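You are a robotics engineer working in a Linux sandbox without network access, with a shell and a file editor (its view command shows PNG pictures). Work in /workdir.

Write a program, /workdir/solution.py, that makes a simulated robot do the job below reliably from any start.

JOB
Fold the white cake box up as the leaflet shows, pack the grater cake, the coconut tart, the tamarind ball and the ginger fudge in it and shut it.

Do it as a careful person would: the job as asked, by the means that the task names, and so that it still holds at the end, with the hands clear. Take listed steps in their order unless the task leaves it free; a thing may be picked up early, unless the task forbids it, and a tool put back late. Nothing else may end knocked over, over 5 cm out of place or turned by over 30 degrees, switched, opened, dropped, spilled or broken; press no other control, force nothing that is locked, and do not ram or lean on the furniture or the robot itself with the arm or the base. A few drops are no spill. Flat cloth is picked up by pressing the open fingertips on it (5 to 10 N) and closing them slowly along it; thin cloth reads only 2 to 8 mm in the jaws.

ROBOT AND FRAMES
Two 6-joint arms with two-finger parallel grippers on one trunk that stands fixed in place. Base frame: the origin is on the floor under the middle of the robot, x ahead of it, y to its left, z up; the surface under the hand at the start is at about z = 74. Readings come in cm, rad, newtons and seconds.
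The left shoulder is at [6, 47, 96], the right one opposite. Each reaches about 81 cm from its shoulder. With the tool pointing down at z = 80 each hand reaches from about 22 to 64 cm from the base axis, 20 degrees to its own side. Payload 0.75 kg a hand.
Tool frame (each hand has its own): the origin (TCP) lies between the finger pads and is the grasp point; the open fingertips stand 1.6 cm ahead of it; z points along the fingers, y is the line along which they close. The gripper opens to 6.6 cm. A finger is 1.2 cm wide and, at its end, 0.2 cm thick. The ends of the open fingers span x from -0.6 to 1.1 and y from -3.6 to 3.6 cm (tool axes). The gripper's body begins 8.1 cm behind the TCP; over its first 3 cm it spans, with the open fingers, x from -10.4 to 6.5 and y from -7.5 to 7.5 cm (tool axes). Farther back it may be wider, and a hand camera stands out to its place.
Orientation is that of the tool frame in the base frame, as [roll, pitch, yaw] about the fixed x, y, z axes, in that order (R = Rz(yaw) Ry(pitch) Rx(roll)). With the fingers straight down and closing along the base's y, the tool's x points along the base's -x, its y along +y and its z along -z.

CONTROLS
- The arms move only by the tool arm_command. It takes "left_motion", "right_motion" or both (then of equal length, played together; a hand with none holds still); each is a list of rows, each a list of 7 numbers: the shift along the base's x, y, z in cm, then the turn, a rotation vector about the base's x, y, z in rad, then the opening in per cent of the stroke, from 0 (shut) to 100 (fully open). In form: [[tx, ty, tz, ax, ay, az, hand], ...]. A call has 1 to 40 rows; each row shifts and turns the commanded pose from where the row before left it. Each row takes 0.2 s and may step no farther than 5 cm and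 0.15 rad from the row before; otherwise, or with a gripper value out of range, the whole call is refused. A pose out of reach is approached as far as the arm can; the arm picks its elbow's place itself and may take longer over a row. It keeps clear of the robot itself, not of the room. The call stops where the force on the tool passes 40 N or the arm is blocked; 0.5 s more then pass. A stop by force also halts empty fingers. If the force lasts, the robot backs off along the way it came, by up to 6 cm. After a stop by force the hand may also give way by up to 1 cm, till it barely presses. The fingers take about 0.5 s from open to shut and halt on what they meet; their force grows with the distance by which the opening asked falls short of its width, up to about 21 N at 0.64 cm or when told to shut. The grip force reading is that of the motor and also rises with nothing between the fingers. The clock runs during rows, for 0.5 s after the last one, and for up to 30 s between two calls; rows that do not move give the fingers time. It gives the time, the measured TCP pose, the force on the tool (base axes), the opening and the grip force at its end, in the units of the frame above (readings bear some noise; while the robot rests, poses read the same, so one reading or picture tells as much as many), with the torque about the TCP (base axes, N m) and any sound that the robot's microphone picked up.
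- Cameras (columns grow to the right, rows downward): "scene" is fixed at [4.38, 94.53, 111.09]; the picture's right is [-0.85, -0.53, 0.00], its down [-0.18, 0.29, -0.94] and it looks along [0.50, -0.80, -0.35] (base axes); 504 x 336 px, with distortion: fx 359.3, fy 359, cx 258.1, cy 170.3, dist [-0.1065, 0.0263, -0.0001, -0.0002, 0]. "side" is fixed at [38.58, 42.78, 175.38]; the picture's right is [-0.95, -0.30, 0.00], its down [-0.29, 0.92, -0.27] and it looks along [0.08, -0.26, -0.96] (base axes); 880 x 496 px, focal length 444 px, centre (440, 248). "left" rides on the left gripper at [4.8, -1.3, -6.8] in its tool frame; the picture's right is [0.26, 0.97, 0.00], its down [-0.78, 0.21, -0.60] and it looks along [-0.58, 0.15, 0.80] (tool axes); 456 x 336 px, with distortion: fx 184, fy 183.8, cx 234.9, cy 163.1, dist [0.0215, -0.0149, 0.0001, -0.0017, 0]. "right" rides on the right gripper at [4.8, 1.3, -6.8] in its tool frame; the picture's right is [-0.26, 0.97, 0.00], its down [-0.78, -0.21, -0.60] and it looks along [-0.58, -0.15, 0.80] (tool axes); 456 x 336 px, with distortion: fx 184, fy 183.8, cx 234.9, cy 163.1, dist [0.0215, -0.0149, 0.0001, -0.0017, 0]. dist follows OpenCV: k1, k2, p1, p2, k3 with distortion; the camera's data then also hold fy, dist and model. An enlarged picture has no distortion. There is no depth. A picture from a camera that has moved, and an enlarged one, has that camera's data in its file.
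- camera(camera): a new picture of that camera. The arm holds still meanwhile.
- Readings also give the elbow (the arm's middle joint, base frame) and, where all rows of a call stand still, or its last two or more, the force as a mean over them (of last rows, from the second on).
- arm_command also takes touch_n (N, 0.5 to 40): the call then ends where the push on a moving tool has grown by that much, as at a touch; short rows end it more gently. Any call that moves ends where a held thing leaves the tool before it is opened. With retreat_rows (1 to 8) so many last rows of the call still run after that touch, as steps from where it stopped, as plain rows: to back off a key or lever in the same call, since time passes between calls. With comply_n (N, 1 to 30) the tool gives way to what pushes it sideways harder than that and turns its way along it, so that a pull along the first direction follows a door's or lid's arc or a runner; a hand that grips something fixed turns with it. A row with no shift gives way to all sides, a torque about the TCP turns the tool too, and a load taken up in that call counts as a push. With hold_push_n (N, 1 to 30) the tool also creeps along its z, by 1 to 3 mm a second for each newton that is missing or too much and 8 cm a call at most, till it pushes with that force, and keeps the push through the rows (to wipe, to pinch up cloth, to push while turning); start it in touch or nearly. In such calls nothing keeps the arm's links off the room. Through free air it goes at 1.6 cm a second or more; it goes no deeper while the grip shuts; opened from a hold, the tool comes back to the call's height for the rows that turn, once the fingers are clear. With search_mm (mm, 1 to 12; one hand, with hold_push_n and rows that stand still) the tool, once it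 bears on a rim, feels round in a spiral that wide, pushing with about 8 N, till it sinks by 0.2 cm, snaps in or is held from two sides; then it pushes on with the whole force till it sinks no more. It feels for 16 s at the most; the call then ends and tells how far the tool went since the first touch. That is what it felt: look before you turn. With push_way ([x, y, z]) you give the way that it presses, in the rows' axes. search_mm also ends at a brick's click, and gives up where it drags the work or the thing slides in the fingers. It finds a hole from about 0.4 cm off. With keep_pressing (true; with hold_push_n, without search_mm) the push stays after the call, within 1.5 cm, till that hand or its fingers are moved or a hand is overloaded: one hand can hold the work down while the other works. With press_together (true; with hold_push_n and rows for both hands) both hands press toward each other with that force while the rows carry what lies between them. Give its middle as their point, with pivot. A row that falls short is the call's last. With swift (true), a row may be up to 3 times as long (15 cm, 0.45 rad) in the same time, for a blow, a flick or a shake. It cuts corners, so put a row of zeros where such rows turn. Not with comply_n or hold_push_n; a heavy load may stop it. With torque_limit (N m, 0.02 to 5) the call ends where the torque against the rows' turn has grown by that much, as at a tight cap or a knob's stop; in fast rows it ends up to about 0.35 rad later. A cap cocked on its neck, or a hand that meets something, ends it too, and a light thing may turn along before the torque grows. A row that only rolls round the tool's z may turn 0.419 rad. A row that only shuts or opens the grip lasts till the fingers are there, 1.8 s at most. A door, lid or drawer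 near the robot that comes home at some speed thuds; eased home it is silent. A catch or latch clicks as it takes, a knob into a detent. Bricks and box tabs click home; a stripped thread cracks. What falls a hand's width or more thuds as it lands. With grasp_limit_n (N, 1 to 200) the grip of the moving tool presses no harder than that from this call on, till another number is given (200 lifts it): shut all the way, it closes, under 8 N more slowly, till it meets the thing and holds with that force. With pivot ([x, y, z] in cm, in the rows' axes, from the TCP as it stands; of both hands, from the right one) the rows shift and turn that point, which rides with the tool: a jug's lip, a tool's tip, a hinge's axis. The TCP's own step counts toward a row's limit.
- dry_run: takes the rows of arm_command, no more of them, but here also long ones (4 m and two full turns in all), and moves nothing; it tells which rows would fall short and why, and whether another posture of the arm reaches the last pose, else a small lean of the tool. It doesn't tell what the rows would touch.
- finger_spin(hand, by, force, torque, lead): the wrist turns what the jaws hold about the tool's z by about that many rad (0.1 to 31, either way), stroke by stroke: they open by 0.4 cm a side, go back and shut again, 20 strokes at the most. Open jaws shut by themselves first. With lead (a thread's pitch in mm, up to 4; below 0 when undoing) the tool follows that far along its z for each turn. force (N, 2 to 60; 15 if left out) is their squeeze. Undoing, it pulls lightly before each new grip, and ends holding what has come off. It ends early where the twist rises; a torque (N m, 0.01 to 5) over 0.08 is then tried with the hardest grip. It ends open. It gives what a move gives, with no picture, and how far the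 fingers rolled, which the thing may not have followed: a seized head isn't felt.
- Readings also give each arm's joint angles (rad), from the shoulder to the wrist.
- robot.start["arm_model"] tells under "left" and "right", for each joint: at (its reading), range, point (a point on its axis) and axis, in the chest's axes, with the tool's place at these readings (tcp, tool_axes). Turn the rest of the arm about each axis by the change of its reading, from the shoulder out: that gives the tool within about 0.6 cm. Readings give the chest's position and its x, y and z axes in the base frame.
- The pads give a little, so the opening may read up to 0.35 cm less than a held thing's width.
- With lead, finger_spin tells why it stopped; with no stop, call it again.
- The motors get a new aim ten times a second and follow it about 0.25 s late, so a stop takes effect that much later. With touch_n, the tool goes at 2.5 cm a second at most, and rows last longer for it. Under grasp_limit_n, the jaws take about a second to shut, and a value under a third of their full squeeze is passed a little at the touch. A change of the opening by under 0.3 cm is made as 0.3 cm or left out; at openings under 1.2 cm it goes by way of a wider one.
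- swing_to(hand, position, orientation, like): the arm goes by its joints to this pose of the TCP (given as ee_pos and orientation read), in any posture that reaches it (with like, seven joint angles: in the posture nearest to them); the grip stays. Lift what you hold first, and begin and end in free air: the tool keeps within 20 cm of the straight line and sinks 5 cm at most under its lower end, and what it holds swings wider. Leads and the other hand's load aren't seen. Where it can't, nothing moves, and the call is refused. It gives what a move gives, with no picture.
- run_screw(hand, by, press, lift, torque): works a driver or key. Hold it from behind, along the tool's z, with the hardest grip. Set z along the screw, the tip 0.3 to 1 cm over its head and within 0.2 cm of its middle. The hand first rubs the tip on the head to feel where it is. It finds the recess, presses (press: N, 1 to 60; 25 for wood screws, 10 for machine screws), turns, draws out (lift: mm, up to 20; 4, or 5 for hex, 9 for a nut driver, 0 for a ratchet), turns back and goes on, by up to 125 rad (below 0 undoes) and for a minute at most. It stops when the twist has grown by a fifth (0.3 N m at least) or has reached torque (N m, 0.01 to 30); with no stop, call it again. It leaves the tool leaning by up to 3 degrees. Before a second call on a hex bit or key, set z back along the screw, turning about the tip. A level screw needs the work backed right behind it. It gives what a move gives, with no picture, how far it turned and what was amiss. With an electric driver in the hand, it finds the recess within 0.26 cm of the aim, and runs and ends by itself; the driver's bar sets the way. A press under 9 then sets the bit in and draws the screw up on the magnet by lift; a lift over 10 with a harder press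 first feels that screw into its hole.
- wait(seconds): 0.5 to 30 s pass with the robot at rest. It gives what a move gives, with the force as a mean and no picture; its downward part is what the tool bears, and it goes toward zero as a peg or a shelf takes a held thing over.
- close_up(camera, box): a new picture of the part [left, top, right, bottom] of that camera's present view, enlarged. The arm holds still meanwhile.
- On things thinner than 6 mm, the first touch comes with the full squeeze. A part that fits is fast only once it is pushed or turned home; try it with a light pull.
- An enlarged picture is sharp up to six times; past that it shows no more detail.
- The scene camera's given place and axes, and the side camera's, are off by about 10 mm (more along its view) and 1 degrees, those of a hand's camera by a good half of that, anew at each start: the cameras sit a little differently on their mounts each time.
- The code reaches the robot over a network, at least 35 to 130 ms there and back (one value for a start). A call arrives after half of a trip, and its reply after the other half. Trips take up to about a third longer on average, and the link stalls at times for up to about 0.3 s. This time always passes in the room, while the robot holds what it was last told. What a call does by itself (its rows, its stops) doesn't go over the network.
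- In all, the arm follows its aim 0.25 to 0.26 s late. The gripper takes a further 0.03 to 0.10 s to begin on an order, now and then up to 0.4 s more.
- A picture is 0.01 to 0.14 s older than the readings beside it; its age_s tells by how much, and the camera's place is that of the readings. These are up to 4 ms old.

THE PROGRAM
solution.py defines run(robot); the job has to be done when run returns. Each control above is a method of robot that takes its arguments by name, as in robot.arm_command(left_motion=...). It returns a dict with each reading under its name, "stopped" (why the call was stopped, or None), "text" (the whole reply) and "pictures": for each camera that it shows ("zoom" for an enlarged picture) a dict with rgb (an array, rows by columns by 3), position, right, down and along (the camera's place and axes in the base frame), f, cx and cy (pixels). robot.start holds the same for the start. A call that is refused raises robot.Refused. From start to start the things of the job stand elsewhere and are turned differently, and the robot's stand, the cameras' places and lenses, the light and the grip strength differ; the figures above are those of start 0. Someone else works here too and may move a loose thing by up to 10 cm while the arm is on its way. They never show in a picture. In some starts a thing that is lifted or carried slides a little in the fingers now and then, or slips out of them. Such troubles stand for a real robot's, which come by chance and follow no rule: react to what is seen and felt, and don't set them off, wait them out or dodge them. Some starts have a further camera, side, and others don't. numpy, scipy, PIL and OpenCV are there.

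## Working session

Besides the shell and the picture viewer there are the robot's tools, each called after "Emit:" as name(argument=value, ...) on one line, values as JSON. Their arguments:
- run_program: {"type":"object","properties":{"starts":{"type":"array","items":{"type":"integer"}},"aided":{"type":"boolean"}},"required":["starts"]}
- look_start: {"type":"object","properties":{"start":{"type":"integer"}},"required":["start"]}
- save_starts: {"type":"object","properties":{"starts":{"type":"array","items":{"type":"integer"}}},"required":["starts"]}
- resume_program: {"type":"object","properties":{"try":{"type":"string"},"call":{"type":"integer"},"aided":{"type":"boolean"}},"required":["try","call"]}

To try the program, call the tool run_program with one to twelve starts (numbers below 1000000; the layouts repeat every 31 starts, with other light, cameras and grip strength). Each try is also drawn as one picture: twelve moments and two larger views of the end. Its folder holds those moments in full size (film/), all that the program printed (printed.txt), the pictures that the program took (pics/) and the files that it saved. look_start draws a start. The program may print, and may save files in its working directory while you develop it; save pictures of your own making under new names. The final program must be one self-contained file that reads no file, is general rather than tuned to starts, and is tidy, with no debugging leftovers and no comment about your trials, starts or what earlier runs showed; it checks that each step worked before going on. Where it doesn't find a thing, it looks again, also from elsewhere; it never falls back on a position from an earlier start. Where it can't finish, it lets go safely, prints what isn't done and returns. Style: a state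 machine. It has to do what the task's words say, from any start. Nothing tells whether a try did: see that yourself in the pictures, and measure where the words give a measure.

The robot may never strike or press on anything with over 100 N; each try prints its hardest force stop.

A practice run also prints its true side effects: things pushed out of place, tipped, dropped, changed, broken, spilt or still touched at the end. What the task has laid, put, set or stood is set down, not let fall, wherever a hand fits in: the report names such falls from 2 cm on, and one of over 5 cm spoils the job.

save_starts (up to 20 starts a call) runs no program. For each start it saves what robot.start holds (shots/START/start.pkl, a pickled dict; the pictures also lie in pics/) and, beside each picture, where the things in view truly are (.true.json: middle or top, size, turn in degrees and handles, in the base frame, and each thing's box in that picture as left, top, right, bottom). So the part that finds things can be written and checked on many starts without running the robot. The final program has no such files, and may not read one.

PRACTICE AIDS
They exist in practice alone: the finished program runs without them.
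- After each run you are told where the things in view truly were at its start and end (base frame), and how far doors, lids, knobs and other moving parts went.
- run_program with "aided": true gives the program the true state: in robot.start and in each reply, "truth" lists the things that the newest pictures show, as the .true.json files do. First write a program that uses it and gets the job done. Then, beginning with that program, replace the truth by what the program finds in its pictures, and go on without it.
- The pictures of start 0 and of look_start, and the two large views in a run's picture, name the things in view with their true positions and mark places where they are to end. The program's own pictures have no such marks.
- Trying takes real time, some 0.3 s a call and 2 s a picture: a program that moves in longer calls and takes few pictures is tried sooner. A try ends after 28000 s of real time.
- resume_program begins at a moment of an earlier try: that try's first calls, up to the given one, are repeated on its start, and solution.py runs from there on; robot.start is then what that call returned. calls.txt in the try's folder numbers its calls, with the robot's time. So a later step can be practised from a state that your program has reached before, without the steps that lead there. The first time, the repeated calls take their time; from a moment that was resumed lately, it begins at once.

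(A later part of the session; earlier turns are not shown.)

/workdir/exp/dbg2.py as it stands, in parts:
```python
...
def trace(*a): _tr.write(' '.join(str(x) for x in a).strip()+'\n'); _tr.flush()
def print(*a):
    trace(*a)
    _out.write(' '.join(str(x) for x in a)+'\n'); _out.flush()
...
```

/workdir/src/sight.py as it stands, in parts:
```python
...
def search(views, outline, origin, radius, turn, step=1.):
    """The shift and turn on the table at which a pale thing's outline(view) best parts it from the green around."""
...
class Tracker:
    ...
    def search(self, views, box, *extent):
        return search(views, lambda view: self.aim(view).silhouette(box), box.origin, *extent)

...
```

View /workdir/runs/171_start23/film.png

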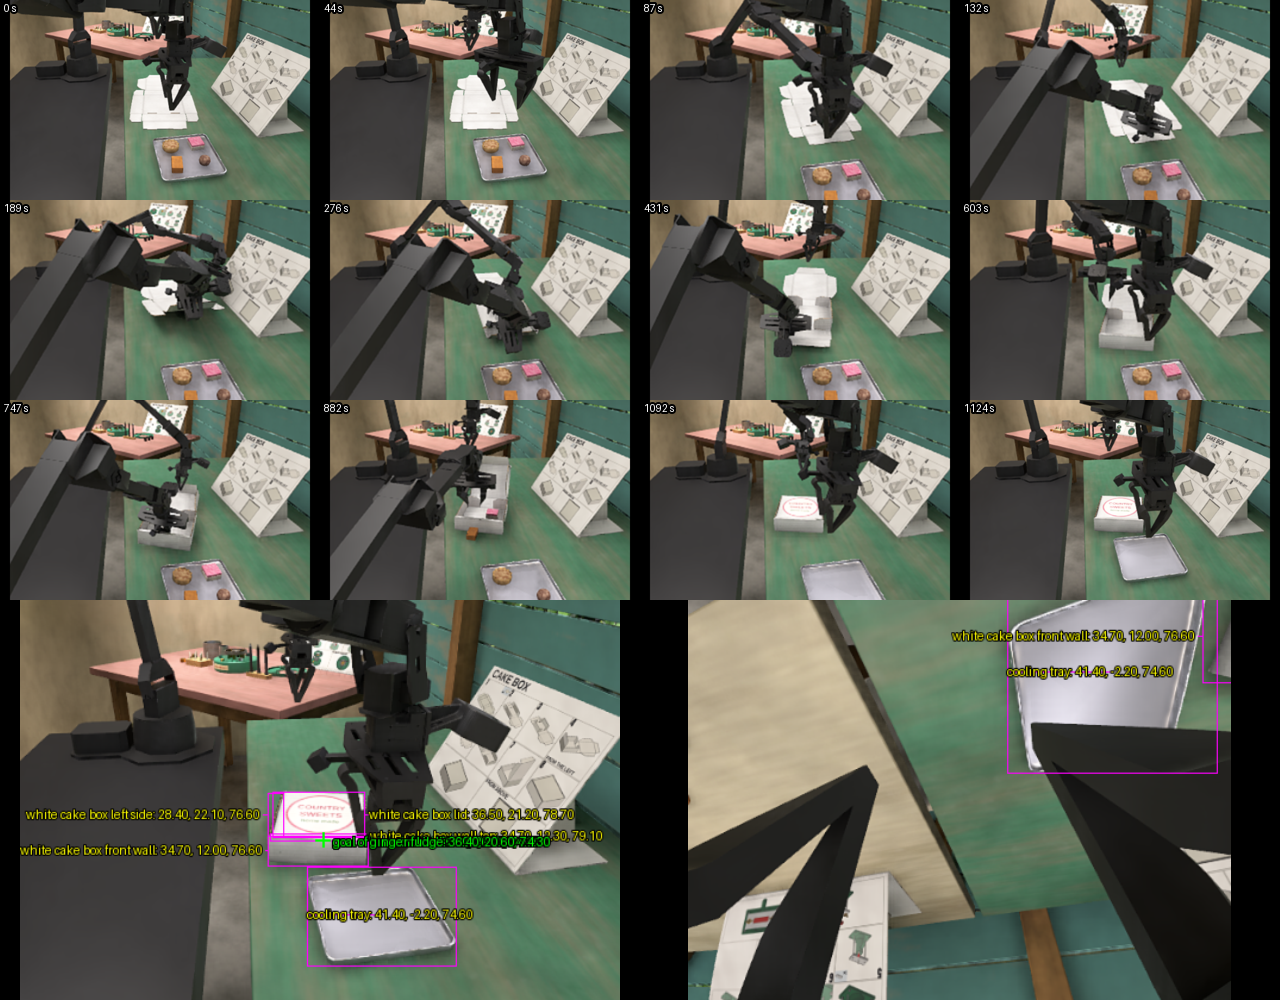

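```bash
cd /workdir; awk '/^524 pack/{f=1} /^603/{f=0} f' runs/171_start23/trace.txt | cut -c1-150; cat src/core.py | sed -n 95,290p
```

```text
524 pack grater cake t805
525 20r l w6.60 (-7.4 23.1 22.8) (-9.0 29.5 23.0) F 6 -1 -2
526 9r r w6.58 (17.4 -17.9 8.4) (14.8 -11.9 8.3) F 0 2 4
see 527 cake [ 0.5 -0.2] -4 ball [-0.1 -0.1] 0
528 12r r w6.58 (18.6 -14.8 9.0) (12.3 -16.7 9.3) F -9 -9 2
r [50, 0, 26, 1] m0.19
529 3r r w6.58 (18.3 -14.8 3.5) (12.0 -16.7 3.5) F 2 1 3
530 2r r w6.58 (18.7 -14.6 3.6) (12.4 -16.5 3.5) F -8 -8 3
531 4r r w6.58 (18.7 -15.0 1.1) (12.4 -16.8 1.1) F 1 1 3
532 6r r w3.54 (17.2 -15.5 0.8) (13.8 -16.5 0.8) F -4 -4 3
533 16r r w3.59 (5.3 2.5 6.5) (1.7 2.5 6.5) F -5 -19 1
537 0.85 0.2s (35.1 8.3 -15) d[-0.1 -0.   0.1] -1
538 3r r w3.59 (4.8 2.5 3.4) (1.2 2.5 3.4) F 1 3 3
539 4r r w3.59 (4.9 2.4 1.7) (1.3 2.4 1.7) F -5 -14 4
540 5r r w4.49 (5.4 2.6 1.6) (0.9 2.6 1.7) F -3 -9 4
541 5r r w4.49 (5.6 2.5 10.5) (1.1 2.5 10.5) F 0 0 -6
width 3.54
541 pack ginger fudge t834
542 3r l w6.60 (-7.1 23.4 22.4) (-8.7 29.7 22.4) F 2 -1 5
543 16r r w5.57 (13.0 -25.6 10.5) (7.5 -26.4 10.5) F 2 2 5
see 544 cake [0.2 3.1] -8 tart [-0.3  0.4] 0 fudge [-0.1  1.1] 2 ball [-0.2  0.1] 0
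545 2r r w5.57 (12.4 -24.6 9.0) (6.9 -25.4 9.0) F -5 -7 2
r [50, 0, 26, 1] m0.23
546 3r r w5.57 (12.0 -24.6 3.3) (6.5 -25.5 3.4) F 2 1 4
547 2r r w5.57 (12.7 -24.6 3.6) (7.2 -25.4 3.5) F -4 -4 -1
548 2r r w5.57 (12.1 -24.7 3.3) (6.6 -25.6 3.3) F 7 7 -6
549 4r r w5.57 (12.4 -24.2 1.6) (6.9 -25.1 1.6) F -3 -5 4
550 6r r w3.00 (11.3 -24.3 1.6) (8.3 -24.8 1.6) F -4 -5 4
551 19r r w2.98 (-1.5 2.7 5.5) (-4.5 2.7 5.5) F -3 -18 1
555 0.82 0.7s (35.8 20.8 -21) d[-0.  -0.2  0.1] -0
556 10r r w2.98 (0.7 -4.7 5.6) (-2.3 -4.9 5.6) F 0 -18 1
! 556 right an: row 3 (row 3: joint 2 at its end (1 is at the shoulder); short by 0.8 cm and 0.0 rad)
557 5r r w2.98 (0.6 -4.7 5.0) (-2.3 -4.9 5.0) F 1 8 1
! 557 right an: row 1 (row 1: joint 2 at its end (1 is at the shoulder); short by 1.7 cm and 0.017 rad)
558 5r r w3.98 (1.1 -4.7 5.0) (-2.9 -5.0 5.0) F 1 -15 1
559 7r r w3.98 (1.0 -4.8 8.1) (-2.9 -5.0 8.1) F 0 -1 -2
! 559 right an: row 3 (row 3: joint 2 at its end (1 is at the shoulder); short by 0.4 cm and 0.017 rad)
width 3.00
559 carry t859
560 17r r w3.98 (1.0 -5.0 8.8) (-3.0 -5.2 8.8) F 1 -2 -3
! 560 right an: row 1 (row 1: joint 2 at its end (1 is at the shoulder); short by 1.8 cm and 0.0 rad)
561 22r l w3.50 (-10.0 2.7 9.5) (-6.5 2.7 9.5) F 2 -1 4
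565 0.85 0.7s (37.0 25.6 -23) d[ 0.1 -0.2  0.1] -0
566 8r l w3.50 (-10.1 3.2 9.2) (-6.6 3.2 9.2) F 2 -1 4
570 0.87 0.3s (37.0 25.6 -23) d[ 0.1 -0.2  0.1] -0
571 2r l w3.50 (-9.7 3.1 9.0) (-6.2 3.1 9.1) F -9 1 3
l [3, -10, 0] m0.26
572 4r l w3.50 (-10.0 2.8 2.9) (-6.5 2.8 3.0) F 4 1 4
573 16r STOP l w0.18 (-5.6 -2.7 2.6) F 9 -1 3
carry: stopped in row 12 (left hand): the force on the tool passed its limit at 46 N (the readings are from after the stop) (hand on the other arm); t
574 6r l w2.97 (-7.5 -1.8 7.1) (-4.6 -1.6 7.0) F -3 0 -8
575 21r l w6.60 (-5.4 5.2 22.7) (-8.0 11.3 22.9) F -2 0 -6
576 6r r w5.60 (3.6 -11.9 12.0) (-2.0 -12.6 11.9) F -1 27 0
577 16r r w5.60 (3.6 -11.8 17.8) (-2.0 -12.5 17.7) F -1 -11 0
! 577 right an: row 3 (row 3: the arm is stretched; short by 2.2 cm and 0.0 rad)
580 0.83 0.6s (37.4 19.9 -19) d[ 0.1 -0.2  0.1] 0
580 carry t885
581 14r r w6.60 (0.9 -6.9 17.6) (-5.7 -7.2 17.5) F -1 -8 0
! 581 right an: row 1 (row 1: the arm is stretched; short by 0.3 cm and 0.017 rad)
582 21r STOP l w3.50 (-8.5 6.4 19.7) (-5.2 7.5 19.5) F 3 0 -1
carry: stopped in row 19 (left hand): the force on the tool passed its limit at 40 N (the readings are from after the stop) (hand on the other arm); t
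583 6r l w5.03 (-9.2 6.9 24.6) (-4.5 8.5 24.3) F 1 -1 -6
584 18r l w6.60 (-7.3 11.2 22.5) (-9.4 17.4 22.7) F 9 -1 2
585 6r r w6.60 (-0.1 -8.3 20.5) (-6.6 -9.2 20.3) F -1 1 -3
586 14r r w6.60 (11.8 -40.1 21.6) (9.7 -33.9 21.4) F 5 11 0
589 0.83 0.2s (37.3 19.9 -19) d[ 0.  -0.2  0.1] 0
589 carry t902
590 3r r w6.60 (11.8 -39.5 20.5) (9.7 -33.2 20.5) F -1 -1 3
591 21r l w3.46 (-10.2 3.0 9.6) (-6.8 3.0 9.5) F 4 -1 4
594 0.87 0.2s (37.3 19.9 -19) d[ 0.  -0.2  0.1] 0 Rwing=98/?
595 2r l w3.46 (-10.1 3.2 9.0) (-6.6 3.2 8.9) F -3 1 4
l [3, -10, 0] m0.27
596 4r l w3.46 (-9.6 2.9 2.8) (-6.2 2.9 2.8) F 4 -1 5
597 16r l w0.18 (-6.5 -9.0 2.6) F -9 8 6
598 2r l w0.18 (-6.7 -9.4 2.6) F 4 -1 -4
599 7r l w3.48 (-8.4 -8.4 10.2) (-4.9 -8.2 10.2) F -2 1 -6
            R = R @ spin(axis * angle)
            origin = joints[-1][1] - R @ point
        return joints, R, origin

    def orientation(self, q):
        return self.chain(q)[1] @ self.tool

    def displaced(self, q, change, p, R):
        """Where a pose that rides on the hand goes when the joints change from q."""
        (_, A, a), (_, B, b) = self.chain(q), self.chain(q + change)
        return B @ A.T @ (p - a) + b, B @ A.T @ R

    def command(self, q, p, R, sense):
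        """The pose to ask for so that the tool truly rests at (p, R), given the joints' errors and friction."""
        lever = np.linalg.norm((p - R @ self.offset - self.shoulder)[:2]) / 45
        return self.displaced(q, self.FRICTION * [1, lever, 1, 1, 1, 1] * sense - self.errors, p, R)

    def postures(self, p, R, near):
        """Both wrist solutions for a pose, the one nearer to the joints `near` first."""
        d = self.arm_angles(p - R @ self.offset) - self.zero
        A = spin(self.axes[0] * d[0]) @ spin(self.axes[1] * d[1]) @ spin(self.axes[2] * d[2])
        M = self.wrist_axes.T @ A.T @ R @ self.straight
        a, b, c = np.arctan2(M[1, 2], M[0, 2]), np.arccos(np.clip(M[2, 2], -1, 1)), np.arctan2(M[2, 1], -M[2, 0])
        found = []
        for w in ((a, b, c), (a + np.pi, -b, c + np.pi)):
            q = np.r_[self.at[:3] + d, self.at[3] + w[0], w[1], self.at[5] + w[2]]
            q[[3, 5]] += 2 * np.pi * np.round((near - q)[[3, 5]] / (2 * np.pi))
            found.append(q)
        return sorted(found, key=lambda q: np.abs(q - near).sum())

    def margin(self, q, p, R):
        """Room (about rad) to the joints' ends, the wrist's dead point and what stands around."""
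        q, stretch = q - self.errors, self.upper + self.fore - np.linalg.norm(p - R @ self.offset - self.shoulder)
        return min((q - self.low).min(), (self.high - q).min(), stretch / 3, abs(q[4]) - .12,
                   self.room.clearance(p + self.HULL @ R.T))

    def follow(self, q, way):
        """Joints at the end of straight moves through the poses, and the least margin on the way."""
        worst = np.inf
        for (p, R, *_), (P, Q, *_) in zip([way[0]] + way[:-1], way):
            turn = rotvec(Q @ R.T)
            n = int(max(np.linalg.norm(P - p) / 5, np.linalg.norm(turn) / .2)) + 1
            for k in range(1, n + 1):
                pose = p + (P - p) * k / n, spin(turn * k / n) @ R
                q = self.postures(*pose, q)[0]
                worst = min(worst, self.margin(q, *pose))
        return q, worst

    def posture(self, p, R):
        return max(self.postures(p, R, np.zeros(6)), key=lambda q: q[4])

    def best(self, way, variants):
        """Of {variant: cost}, the one whose way(*variant) has most room for its cost, and that score."""
        best = -np.inf, None
        for variant in sorted(variants, key=variants.get):
            if self.AMPLE - variants[variant] > best[0]:
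                poses = way(*variant)
                room = min(self.follow(self.posture(*poses[0][:2]), poses)[1], self.AMPLE)
                best = max(best, (room - variants[variant], variant), key=lambda found: found[0])
        return best


class Hand:
    """One arm: its readings, the opening last asked of it and the way in which each joint last moved."""

    def __init__(self, rig, name, start):
        self.rig, self.name = rig, name
        self.kin = Kinematics(start['arm_model'][name], np.array(start['chest position']), rig.room)
        self.opening, self.sense = min(STROKE, self.width), np.zeros(6)

    @property
    def pose(self):
        """Where the tool truly is."""
        p, angles = (np.array(self.rig.now[self.name + key], float) for key in ('_ee_pos', '_orientation'))
        return self.kin.displaced(self.joints, self.kin.errors, p, Rotation.from_euler('xyz', angles).as_matrix())

    p = property(lambda self: self.pose[0])
    R = property(lambda self: self.pose[1])
    joints = property(lambda self: np.array(self.rig.now[self.name + '_joint angles'])[Kinematics.JOINTS])
    q = property(lambda self: self.joints + self.kin.errors)
    tip = property(lambda self: self.p + TIP * self.R[:, 2])
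    width = property(lambda self: self.rig.now[self.name + '_width'])
    force = property(lambda self: np.array(self.rig.now[self.name + '_ft_force']))

    def poses(self, way, step):
        """Short steps from here through waypoints (position, orientation, opening[, least rows]); None keeps a value."""
        p, R, w = self.p, self.R, self.opening
        yield p, R, w
        for P, Q, W, *least in way:
            P, Q, W = (p if P is None else P), (R if Q is None else Q), (w if W is None else W)
            turn = rotvec(Q @ R.T)
            n = int(max(np.ceil(np.linalg.norm(P - p) / step), np.ceil(np.linalg.norm(turn) / .13), 1, *least))
            for k in np.arange(1, n + 1) / n:
                yield p + (P - p) * k, spin(turn * k) @ R, w + (W - w) * k
            p, R, w = P, Q, W

    def rows(self, way, step):
        """Rows for a way, each ahead of the wanted pose by what the joints' friction takes."""
        rows, q, last = [], self.q, None
        for p, R, w in self.poses(way, step):
            q, before = self.kin.postures(p, R, q)[0], q
            if last:
                self.sense = np.clip(self.sense + (q - before) / .0015, -1, 1)
            aim = self.kin.command(q, p, R, self.sense)
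            if last:
                shift, turn = aim[0] - last[0], rotvec(aim[1] @ last[1].T)
                n = int(max(np.linalg.norm(shift) / 4.9, np.linalg.norm(turn) / .149)) + 1
                rows += [[float(x) for x in (*shift / n, *turn / n, np.clip(w / STROKE * 100, 0, 100))]] * n
            last, self.opening = aim, w
        return rows

    def move(self, way, **options):
        self.rig.move({self: way}, **options)

    def shift(self, d, opening=None, rows=1, **options):
        self.move([(self.p + d, None, opening, rows)], **options)

    def grip(self, opening, rows=4, **options):
        self.move([(None, None, opening, rows)], **options)

    def push(self, way, force, toward=-UP, **options):
        """Follow a way while pushing with a force."""
        self.move(way, hold_push_n=force, push_way=[float(x) for x in toward], **options)

    def press(self, force, rows=8, **options):
        self.push([(None, None, None, rows)], force, **options)

    def reach(self, pose, within=.2):
        """Go to a pose through free air, and trim till the reading agrees."""
        p, R, opening = pose[:3]
        for _ in range(3):
            self.move([(p, R, opening, 2)])
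            if np.linalg.norm(p - self.p) < within and np.linalg.norm(rotvec(R @ self.R.T)) < within / 6:
                return
        if np.linalg.norm(p - self.p) > within + 1.2:
            raise Setback('the %s hand did not get to its pose' % self.name)

    def fly(self, pose, height):
        """Rise to a height over the table or more, cross to above a pose while the wrist turns, and sink to it."""
        (p, R, opening), q0 = pose[:3], self.q
        q = self.kin.posture(p, R)
        n = int(np.abs(q - q0).max() / .4) + 1

        def way(z):
            a, b = (np.r_[x[:2], max(x[2], TABLE + z)] for x in (self.p, p))
            across = [(a + (b - a) * k / n, self.kin.orientation(q0 + (q - q0) * k / n), opening) for k in range(1, n)]
            return [(a, self.R, None)] + across + [(b, R, opening), (p, R, opening)]
        z = max(height + np.array([0, 5, 10]), key=lambda z: min(self.kin.follow(q0, way(z))[1], .05))
        self.move(way(z), step=3.5)

    def let_go(self, opening=3.5, back=6.):
        self.move([(None, None, opening, 3), (self.p - back * self.R[:, 2], None, None, 3)])


class Rig:
    """The robot with its latest readings."""

    def __init__(self, robot):
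        self.robot, self.now, self.room, self.clicks = robot, dict(robot.start), Room(), 0
        self.hands = self.left, self.right = Hand(self, 'left', robot.start), Hand(self, 'right', robot.start)

    def call(self, control, **arguments):
        try:
            reply = getattr(self.robot, control)(**arguments)
        except self.robot.Refused as refusal:
            raise Setback(str(refusal)) from refusal
        self.now.update(reply)
        self.clicks += sum(line.count('click') for line in reply['text'].splitlines() if line.startswith('heard'))
        return reply

    def move(self, ways, step=2., laden=False, **options):
        """Play the hands' ways together. Card may slip from between the fingers on the way, a load may not."""
        rows = {hand: hand.rows(way, step) for hand, way in ways.items()}
        before = {hand: hand.q for hand in ways}
        n = max(map(len, rows.values()))
        for own in rows.values():
            own += [[0.] * 6 + own[-1][6:]] * (n - len(own))
        k = 0
        while k < n:
            reply = self.call('arm_command', **{h.name + '_motion': r[k:k + 40] for h, r in rows.items()}, **options)
            lost = not laden and re.search(r'row (\d+).*left the tool', reply['text'])
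            if reply['stopped']:
                for hand in ways:
                    hand.sense = np.zeros(6)
                if not lost:
                    raise Setback(reply['stopped'])
            k += max(int(lost[1]), 1) if lost else 40
        if 'hold_push_n' in options:
            for hand, q in before.items():
                hand.sense = np.clip(hand.sense + (hand.q - q) / .003, -1, 1)
```

```bash
cd /workdir; cat > tools/st1.py <<'E'
import glob,re,sys
for r in sorted(glob.glob('/workdir/runs/1[6-9]*'))[-int(sys.argv[1]):]:
    try: L=open(r+'/trace.txt').read().split('\n')
    except: continue
    zs=[]; sh=[]; st=None
    for i,l in enumerate(L):
        m=re.match(r'(\d+) (\w+) ?(.*?) ?t\d+$',l)
        if m: st=m[2]
        if st=='pack' and re.match(r'\d+ 0\.\d\d ',l):
            g=re.search(r'\) \(\S+ \S+ (\S+)\)',L[i-1]); zs.append(g and g[1])
        if st=='shut' and re.match(r'\d+ 0\.\d\d ',l): sh.append(l.split()[1]+' '+' '.join(re.findall(r'(?:lid|flap)=\S+',l)))
    print(r[-11:],*zs,'|',' ; '.join(sh[2:]))
E
python3 tools/st1.py 40
```

```text
171_start12 6.5 6.0 6.8 6.5 | 0.87 lid=33/32 ; 0.76 lid=63/62 ; 0.81 lid=94/94 flap=85/86 ; 0.85 
171_start15 6.9 6.5 6.7 7.9 | 0.77 lid=26/32 ; 0.68 lid=60/59 flap=49/58 ; 0.81 lid=93/93 flap=86/87 ; 0.86 
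171_start16 6.6 6.3 7.2 6.6 | 0.62 lid=34/30 ; 0.66 lid=63/62 ; 0.79 lid=94/95 flap=85/85 ; 0.95 
171_start19 6.6 7.0 6.9 6.5 | 0.78 lid=28/31 ; 0.68 lid=71/61 ; 0.75 lid=81/80 flap=77/89 ; 0.60 lid=58/76 flap=54/63 ; 0.55 lid=90/86 flap=85/36 ; 0.91 lid=52/53 flap=52/49 ; 0.87  ; 0.80  ; 0.84 lid=61/60 ; 0.65 lid=72/68 ; 0.79 lid=95/94 flap=85/86 ; 0.92 
171_start20 6.8 6.4 6.7 6.9 | 0.90 lid=33/32 ; 0.77 lid=67/62 ; 0.90 lid=94/94 flap=86/85 ; 0.93 
171_start21 6.1 6.9 6.7 7.2 | 0.83 lid=29/28 ; 0.70 lid=64/62 ; 0.76 lid=94/94 flap=85/86 ; 0.92 
171_start22 6.8 6.6 6.7 7.8 | 0.80 lid=25/27 ; 0.73 lid=62/62 ; 0.81 lid=94/94 flap=85/86 ; 0.93 flap=96/85
171_start23 6.5 5.5 6.1 6.6 6.1 | 0.85 lid=34/31 ; 0.77 lid=65/63 ; 0.81 lid=95/95 flap=85/85 ; 0.91 
```

```bash
cd /workdir; sed -i "s#/trace.txt#/out.txt#" tools/st1.py; python3 tools/st1.py 30 | cut -c1-200; sed -n 1,200p src/sight.py
```

```text
/163_start0 | 
/164_start0 | 
/165_start0 | 
/166_start0 | 
/167_start0 | 
/168_start1 | 
/168_start2 | 
/168_start3 | 
/168_start4 | 
/168_start6 | 
/168_start7 | 
169_start10 | 
169_start11 | 
169_start13 | 
169_start17 | 
169_start18 | 
169_start24 | 
169_start26 | 
/169_start5 | 
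/169_start8 | 
/169_start9 | 
170_start10 | 
171_start12 | 
171_start15 | 
171_start16 | 
171_start19 | 
171_start20 | 
171_start21 | 
171_start22 | 
171_start23 | 


# ---------------------------------------------------------------- sight

NAMES = list(PANELS)
PIVOT = np.array([40., 15., TABLE])


def sides_of(outline):
    """Corners, side vectors and outward normals of a convex outline."""
    a = np.array(outline, float)
    d = np.roll(a, -1, 0) - a
    n = np.c_[d[:, 1], -d[:, 0]] / np.linalg.norm(d, axis=1)[:, None]
    return a, d, n * np.sign(((a - a.mean(0)) * n).sum(1))[:, None]


class Outline:
    """Points along the panels' borders, each with its panel and the panel joined to it there (-1 at a cut edge)."""

    def __init__(self, step=.9):
        self.lines = np.zeros((len(NAMES), 8, 3))
        self.lines[..., 2] = -9
        points, normals, panels = [], [], []
        for k, name in enumerate(NAMES):
            a, d, n = sides_of(PANELS[name][3])
            self.lines[k, :len(a)] = np.c_[n, -(a * n).sum(1)]
            for corner, side, normal in zip(a, d, n):
                count = int(np.linalg.norm(side) / step)
                points += [corner + side * (i + .5) / count for i in range(count)]
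                normals += [normal] * count
                panels += [k] * count
        self.points, self.normals, self.panel = np.array(points), np.array(normals), np.array(panels)
        beyond = np.c_[self.points + .08 * self.normals, np.ones(len(points))]
        inside = np.einsum('pij,nj->npi', self.lines, beyond).max(2) < 0
        parent = np.array([NAMES.index(PANELS[n][0] or n) for n in NAMES])
        inside &= (parent == self.panel[:, None]) | (np.arange(len(NAMES)) == parent[self.panel][:, None])
        self.joined = np.where(inside.any(1), inside.argmax(1), -1)

    def seen(self, box, eye):
        """The edges that show from a point: places, directions out of their face, panels, and if a cut rim shows."""
        R, t = map(np.array, zip(*(box.placement(name) for name in NAMES)))
        local = np.einsum('pji,pj->pi', R, eye - t)
        upper, k = local[:, 2] > CARD / 2, self.panel
        flat = np.c_[self.points, CARD * upper[k]]
        points = np.einsum('nij,nj->ni', R[k], flat) + t[k]
        ray = local[k] - flat
        cut = self.joined < 0
        keep = (cut | (upper[self.joined] != upper[k])) & (np.abs(ray[:, 2]) > .1 * np.linalg.norm(ray, axis=1))
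        there = np.einsum('pji,npj->npi', R, points[:, None] - t)
        part = (CARD / 2 - there[..., 2]) / (local[:, 2] - there[..., 2] + 1e-9)
        hit = there + part[..., None] * (local - there)
        hit[..., 2] = 1
        hidden = (np.einsum('pij,npj->npi', self.lines, hit).max(2) < .05) & (part > 0) & (part < 1)
        others = np.arange(len(NAMES))
        keep &= ~(hidden & (others != k[:, None]) & (others != self.joined[:, None])).any(1)
        out = np.einsum('nij,nj->ni', R[k][..., :2], self.normals)
        along = np.cross(R[k][..., 2], out)
        rim = cut & ((ray[:, :2] * self.normals).sum(1) > 0)
        return points[keep], out[keep], along[keep], k[keep], rim[keep]


OUTLINE = Outline()


class View:
    """A picture without distortion, its maps of light, greenness and card, and its camera."""

    def __init__(self, name, picture, joints=None, loaded=False):
        self.name, self.joints, rgb = name, joints, np.asarray(picture['rgb'], np.uint8)
        self.slack = (.05, .0005) if joints is None else (.4, .02) if loaded else (.1, .004)
        self.size = np.array(rgb.shape[1::-1])
        self.f, self.centre = np.array([picture['f'], picture.get('fy', picture['f'])]), np.array([picture['cx'], picture['cy']])
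        self.given = np.array([picture[k] for k in ('right', 'down', 'along')]).T, np.array(picture['position'], float)
        self.axes, self.eye = self.given
        if 'dist' in picture:
            K = np.r_[np.c_[np.diag(self.f), self.centre], [[0, 0, 1]]]
            rgb = cv2.undistort(rgb, K, np.array(picture['dist'], float))
        rgb = cv2.GaussianBlur(rgb.astype(np.float32), (0, 0), .7) + 4
        least = rgb.min(2)
        white = np.median(rgb[(least >= np.percentile(least, 94)) & (least <= np.percentile(least, 98))], axis=0)
        self.colour = np.log(rgb / white)
        light, green = self.colour.mean(2), self.colour[..., 1] - self.colour[..., 0]
        dark = cv2.morphologyEx(np.uint8(self.colour.max(2) < -1.15), cv2.MORPH_OPEN, np.ones((4, 4)))
        self.known = 1 - cv2.dilate(dark, np.ones((5, 5))).astype(np.float32)
        self.card = np.clip((.2 - green) / .1, 0, 1) * np.clip((light + 1.4) / .4, 0, 1)
        self.maps = np.dstack([light, green, self.card, self.known]).astype(np.float32)
        self.contrast = ((2 * self.card - 1) * self.known).astype(np.float32)

    def project(self, points):
        local = (points - self.eye) @ self.axes
        return local[..., :2] / np.maximum(local[..., 2:], .1) * self.f + self.centre

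    def on_plane(self, pixels, z):
        rays = np.c_[(np.atleast_2d(pixels) - self.centre) / self.f, np.ones(np.size(pixels) // 2)] @ self.axes.T
        return self.eye + rays * ((z - self.eye[2]) / rays[:, 2:])

    def sample(self, maps, pixels):
        return cv2.remap(maps, pixels.astype(np.float32), None, cv2.INTER_LINEAR)

    def edges(self, box, reach):
        points, out, along, panel, rim = OUTLINE.seen(box, self.eye)
        pixels = self.project(points)
        keep = ((points - self.eye) @ self.axes[:, 2] > 3) & (pixels > 2).all(1) & (pixels < self.size - 3).all(1)
        return Edges(self, reach, *(x[keep] for x in (points, out, along, panel, rim))) if keep.any() else None

    def evidence(self, box):
        """How much the picture speaks for the box's edges, how many of them it shows and how many it should."""
        edges = self.edges(box, 2)
        if not edges:
            return np.zeros(3)
        known, like = edges.known[:, 2], (edges.like * [.6, 1, 1, 1, .6]).max(1)
        odds = np.where(edges.rim, .25 + 2.2 * like, .6 + 1.8 * like) * (.2 + .8 * edges.card[:, 1:4].max(1))
        return np.array([np.log(odds[known]).sum(), (like[known] > .25).sum(), known.sum()])

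    def cover(self, box):
        mask = np.zeros(self.size[::-1], np.uint8)
        for name in PANELS:
            corners = box.corners([name])
            if ((corners - self.eye) @ self.axes[:, 2]).min() > 1:
                cv2.fillConvexPoly(mask, self.project(corners).round().astype(np.int32), 1)
        return mask

    def silhouette(self, box):
        """Points just inside and just outside the box's silhouette, with +1 and -1."""
        points, out = (x[::2] for x in OUTLINE.seen(box, self.eye)[:2])
        border = self.sample(self.cover(box), self.project(points + 1.2 * out)[None])[0] == 0 if len(points) else []
        points, out = points[border], out[border]
        return np.r_[points - out, points + 1.2 * out], np.repeat([1., -1.], len(points))


class Edges:
    """The picture along short lines across the model's visible edges."""

    def __init__(self, view, reach, points, out, along, panel, rim):
        pixels, depth = view.project(points), (points - view.eye) @ view.axes[:, 2]
        tangent = view.project(points + .02 * along) - pixels
        tangent /= np.linalg.norm(tangent, axis=1)[:, None] + 1e-9
        normal = tangent[:, ::-1] * [1, -1]
        normal *= np.sign(((view.project(points + .02 * out) - pixels) * normal).sum(1))[:, None]
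        pull = np.c_[normal * view.f, -(normal * (pixels - view.centre)).sum(1)] / depth[:, None] @ view.axes.T
        self.pixels, self.panel, self.rim = pixels, panel, rim
        self.wrench, self.scale = np.c_[pull, np.cross(points - PIVOT, pull)], np.linalg.norm(pull, axis=1)
        line = pixels[:, None] + np.arange(-reach - 2, reach + 3)[:, None] * normal[:, None]
        light, green, card, known = np.mean([view.sample(view.maps, line + s * tangent[:, None]) for s in (-2, 0, 2)], 0).T
        fall, rise = light[1:-3] - light[3:-1], np.maximum(green[3:-1] - green[1:-3], 0)
        self.step = np.hypot(np.where(rim, np.maximum(fall, 0), fall), 2 * rise).T
        self.known, self.card = np.minimum(known[:-4], known[4:]).T > .9, card[:-4].T
        self.like = self.step ** 2 / (self.step ** 2 + .15 ** 2) * np.where(fall + rise > 0, 1, .6).T * self.card * self.known

    def peaks(self):
        """Strength and exact place of the edges met along each line."""
        before, here, after = self.step[:, :-2], self.step[:, 1:-1], self.step[:, 2:]
        offset = np.clip(.5 * (before - after) / np.minimum(before + after - 2 * here, -1e-6), -.5, .5)
        n = here.shape[1] // 2
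        return self.like[:, 1:-1] * ((here >= before) & (here > after)), np.arange(-n, n + 1) + offset


def twists(axes, point, slide=False):
    """Rows (shift at the pivot, turn) for turning about the columns of axes, after those for sliding along them."""
    axes = axes.T
    turns = np.c_[np.cross(axes, PIVOT - point), axes]
    return np.r_[np.c_[axes, 0 * axes], turns] if slide else turns


def search(views, outline, origin, radius, turn, step=1.):
    """The shift and turn on the table at which a pale thing's outline(view) best parts it from the green around."""
    steps = np.arange(-radius, radius + .01, step)
    shifts = np.stack(np.meshgrid(steps, steps, 0.), -1).reshape(-1, 1, 3)
    turns = np.radians(np.arange(-turn, turn + .01, 3 * step))
    score = np.zeros((len(turns), len(shifts)))
    for view in views:
        points, signs = outline(view)
        for k, angle in enumerate(turns if len(points) else ()):
            placed = (points - origin) @ spin(UP * angle).T + origin + shifts
            score[k] += view.sample(view.contrast, view.project(placed)) @ signs
    k, n = np.unravel_index(score.argmax(), score.shape)
    return score[k, n], shifts[n, 0], np.degrees(turns[k])


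class Tracker:
    """Least-squares estimate, with its covariance, of the box and of the errors of cameras and joints."""
    CAMERA = {'scene': 0, 'side': 6, 'left': 12, 'right': 18}
    ARM = {'left': 24, 'right': 30}
    POSE, FOLD, SIZE = 36, 41, 41 + len(NAMES)
    WEIGHT = .25

    def __init__(self, arms):
        self.arms, self.errors, self.box = arms, np.zeros(self.POSE), None
        fixed, mount, joints = [1.] * 3 + [.016] * 3, [.45] * 3 + [.008] * 3, [.02, .012, .014, .04, .03, .03]
        self.P = np.diag(np.square(2 * fixed + 2 * mount + 2 * joints + [0.] * (self.SIZE - self.POSE)))

    def loosen(self, index, sigma, anew):
        if anew:
            self.P[index], self.P[:, index] = 0, 0
        self.P[index, index] += np.square(sigma)

    def expect(self, box=None, slide=.3, turn=1., lift=0., bend=1., folds=()):
        """Tell how far the box may be from where it is thought to be; folds: name -> (angle, doubt), in degrees."""
        box = box or self.box
        self.box, tilt = box if lift else box.stood(*box.origin[:2], box.yaw), max(lift / 12, .006)
```

```bash
cd /workdir; sed -i "s#L=open(r+'/out.txt').read().split('\\\\n')#L=[l.strip() for l in open(r+'/out.txt')]#" tools/st1.py; python3 tools/st1.py 27 | head -18 | sed 's/None //g' | cut -c1-160; sed -n 200,340p src/sight.py
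```

```text
/166_start0 | 
/167_start0 | 0.81 lid=31/32 ; 0.77 lid=62/60 ; 0.94 lid=95/95 flap=86/85
/168_start1 | 0.73 lid=30/31 ; 0.69 lid=63/58 ; 0.90 lid=97/95 flap=86/85
/168_start2 | 0.81 lid=30/30 ; 0.71 lid=63/59 ; 0.92 lid=91/95 flap=86/85
/168_start3 | 
/168_start4 | 
/168_start6 | 0.82 lid=28/30 ; 0.60 lid=66/60 ; 0.91 lid=95/95 flap=86/85
/168_start7 | 0.76 lid=30/30 ; 0.76 lid=61/60 ; 0.92 lid=97/95 flap=86/85
169_start10 | 
169_start11 | 0.86 lid=31/28 ; 0.54 lid=66/62 ; 0.68 lid=85/32
169_start13 | 0.78 lid=30/28 ; 0.61 lid=64/61 ; 0.87 lid=95/95 flap=85/85
169_start17 | 0.84 lid=31/32 ; 0.81 lid=61/61 ; 0.94 lid=95/95 flap=86/85
169_start18 | 0.61 lid=21/23 ; 0.54 lid=66/38 ; 0.33 lid=66/9
169_start24 | 0.79 lid=31/31 ; 0.72 lid=62/60 ; 0.89 lid=94/95 flap=86/85
169_start26 | 0.89 lid=34/32 ; 0.80 lid=62/61 ; 0.88 lid=96/95 flap=85/85
/169_start5 | 
/169_start8 | 0.76 lid=24/27 ; 0.64 lid=62/61 ; 0.87 lid=81/80 flap=85/89 ; 0.78 flap=80/89 ; 0.56 flap=79/? ; 0.62 lid=50/53 ; 0.61 lid=64/65 flap=78/61 ; 0.50
/169_start9 | 0.81 lid=29/30 ; 0.76 lid=64/59 ; 0.92 lid=96/95 flap=86/85
        self.box, tilt = box if lift else box.stood(*box.origin[:2], box.yaw), max(lift / 12, .006)
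        self.loosen(self.POSE + np.array([0, 1, 5]), [slide, slide, np.radians(turn)], False)
        self.loosen(self.POSE + np.array([2, 3, 4]), [max(lift, .03), tilt, tilt], True)
        self.loosen(np.arange(self.FOLD + 1, self.SIZE), np.radians(bend), False)
        self.assume(dict(folds))

    def assume(self, folds):
        for name, (angle, doubt) in folds.items():
            self.box = self.box.folded({name: angle})
            self.loosen(self.FOLD + NAMES.index(name), np.radians(doubt), True)

    def aim(self, view, errors=None, own=0):
        """Put a view's camera where it truly is."""
        errors = self.errors if errors is None else errors
        axes, eye = view.given
        if view.name in self.ARM:
            eye, axes = self.arms[view.name].displaced(view.joints, errors[self.ARM[view.name]:][:6], eye, axes)
        error = errors[self.CAMERA[view.name]:][:6] + own
        view.eye, view.axes = eye + axes @ error[:3], axes @ spin(error[3:])
        return view

    def state(self, x, views):
        """The box for the corrections x; the views' cameras are set to match."""
        for k, view in enumerate(views):
            self.aim(view, self.errors + x[:self.POSE], x[self.SIZE + 6 * k:][:6])
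        folds = {name: self.box.folds[name] + np.degrees(x[self.FOLD + k]) for k, name in enumerate(NAMES) if k}
        return Box(self.box.origin + x[self.POSE:][:3], spin(x[self.POSE + 3:][:3]) @ self.box.axes, folds)

    def measure(self, x, views, reach):
        """Edge candidates of all views, and how each correction moves the model's edges across them."""
        box, moves = self.state(x, views), np.zeros((len(NAMES), len(x), 6))
        moves[0, self.POSE:][:6] = twists(np.eye(3), box.origin, True)
        for k, name in list(enumerate(NAMES))[1:]:
            point, axes = box.crease(name)
            moves[k] = moves[NAMES.index(PANELS[name][0])]
            moves[k, self.FOLD + k] = twists(axes[:, 1:2], point + axes[:, 2] * CARD / 2)
        found = []
        for k, view in enumerate(views):
            edges, camera = view.edges(box, reach), np.zeros((len(x), 6))
            if edges:
                camera[self.CAMERA[view.name]:][:6] = camera[self.SIZE + 6 * k:][:6] = twists(view.axes, view.eye, True)
                if view.name in self.ARM:
                    joints = self.arms[view.name].chain(view.joints)[0]
                    camera[self.ARM[view.name]:][:6] = [twists(axis[:, None], point)[0] for axis, point in joints]
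                J = np.einsum('ndk,nk->nd', (moves - camera)[edges.panel], edges.wrench)
                found.append((J, *edges.peaks(), np.hypot(.7, .06 * edges.scale)))
        return [np.concatenate(part) for part in zip(*found)] if found else None

    def anneal(self, x, views, information, window, stages):
        """Draw the model onto the nearest edges through ever narrower windows."""
        H = information
        for reach, widths in stages:
            measured = self.measure(x, views, reach)
            if not measured:
                break
            J, strength, place, least = measured
            spread, step = np.sqrt(((J @ window) * J).sum(1)), np.zeros(len(x))
            for width in widths:
                s = np.clip(width * spread, least, reach / 2.5)
                near = strength ** 2 * np.exp(-.5 * ((place - (J @ step)[:, None]) / s[:, None]) ** 2)
                total = near.sum(1) + 1e-9
                weight = self.WEIGHT * total / (total + .15) / s ** 2
                H = information + J.T @ (J * weight[:, None])
                step = np.linalg.solve(H, J.T @ (weight * (near * place).sum(1) / total) - information @ x)
            x = x + step
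        return x, H

    def scan(self, x, views, k, sigma):
        """Try one crease at all likely angles."""
        name, x = NAMES[k - self.FOLD], x.copy()
        ends = np.radians([-70, 120] if 'ear' in name else [-20, 96] if name in ('front wall', 'back wall') else [-20, 125])
        low, high = np.clip(np.radians(self.box.folds[name]) + np.array([-3, 3]) * sigma, *ends) - np.radians(self.box.folds[name])
        tries = np.arange(low, high + .01, .06)
        scores = []
        for x[k] in tries:
            box = self.state(x, views)
            scores.append(self.WEIGHT * sum(view.evidence(box)[0] for view in views) - .5 * (x[k] / sigma) ** 2)
        x[k] = tries[np.argmax(scores)]
        return x

    def fit(self, views, start=None):
        """Corrections, their information, the evidence for them and the share of edges found."""
        own = np.repeat([view.slack for view in views], 3)
        prior = block_diag(self.P, np.diag(np.square(own))) + 1e-9 * np.eye(self.SIZE + 6 * len(views))
        x, window = np.zeros(len(prior)), prior.copy()
        if start is not None:
            pose = self.POSE + np.array([0, 1, 5])
            x[pose] = start
            prior[pose, pose] += np.square(start)
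        information, sigma = np.linalg.inv(prior), np.sqrt(np.diag(prior))
        wide = [k for k in range(self.FOLD + 1, self.SIZE) if sigma[k] > .1]
        for _ in range(2):
            x, _ = self.anneal(x, views, information, window, ((36, (1.2, 1.2, 1, .8, .6)), (18, (.5, .4, .3, .2, .15))))
            if not wide:
                break
            for k in wide:
                x = self.scan(x, views, k, sigma[k])
                window[k], window[:, k], window[k, k] = 0, 0, .04 ** 2
        x, H = self.anneal(x, views, information, window, ((8, (.2, .15, .1, .05)), (6, (0, 0, 0))))
        box = self.state(x, views)
        score, found, seen = np.sum([view.evidence(box) for view in views], 0)
        return score, found / (seen + 10), x, H

    def accept(self, views, x, H):
        self.box, self.errors = self.state(x, views), self.errors + x[:self.POSE]
        self.P = np.linalg.inv(H)[:self.SIZE, :self.SIZE]
        for name, k in self.ARM.items():
            self.arms[name].errors = self.errors[k:k + 6]

    def search(self, views, box, *extent):
        return search(views, lambda view: self.aim(view).silhouette(box), box.origin, *extent)

    def update(self, views, outcomes=({},)):
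        """Fit the pictures under the likeliest of some sets of folds, searching wider if need be; False if the box is not found."""
        box, P, fits = self.box, self.P, []
        for folds in outcomes:
            self.box, self.P = box, P.copy()
            self.assume(folds)
            fits.append((*self.fit(views), self.box, self.P))
        *best, self.box, self.P = max(fits, key=lambda fit: fit[0])
        if best[1] < .8:
            _, shift, turn = self.search(views, self.box, 12, 30)
            best = max(best, self.fit(views, np.r_[shift[:2], np.radians(turn)]), key=lambda fit: fit[0])
        self.share = best[1]
        if self.share > .48:
            self.accept(views, *best[2:])
        return self.share > .48

    def find_blank(self, views):
        """Find the flat blank anywhere on the table."""
        guesses = []
        for yaw in range(0, 360, 60):
            box = Box([46, 25, TABLE], yawed(yaw))
            score, shift, turn = self.search(views, box, 26, 30, 2)
            guesses.append((score, Box(box.origin + shift, yawed(yaw + turn))))
        self.expect(box, 1.5, 4, bend=0)
        fits = []
        for _, self.box in sorted(guesses, key=lambda guess: -guess[0])[:4]:
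            fits.append((self.fit(views)[0], self.box))
        self.box = max(fits, key=lambda fit: fit[0])[1]
        return self.update(views)
```

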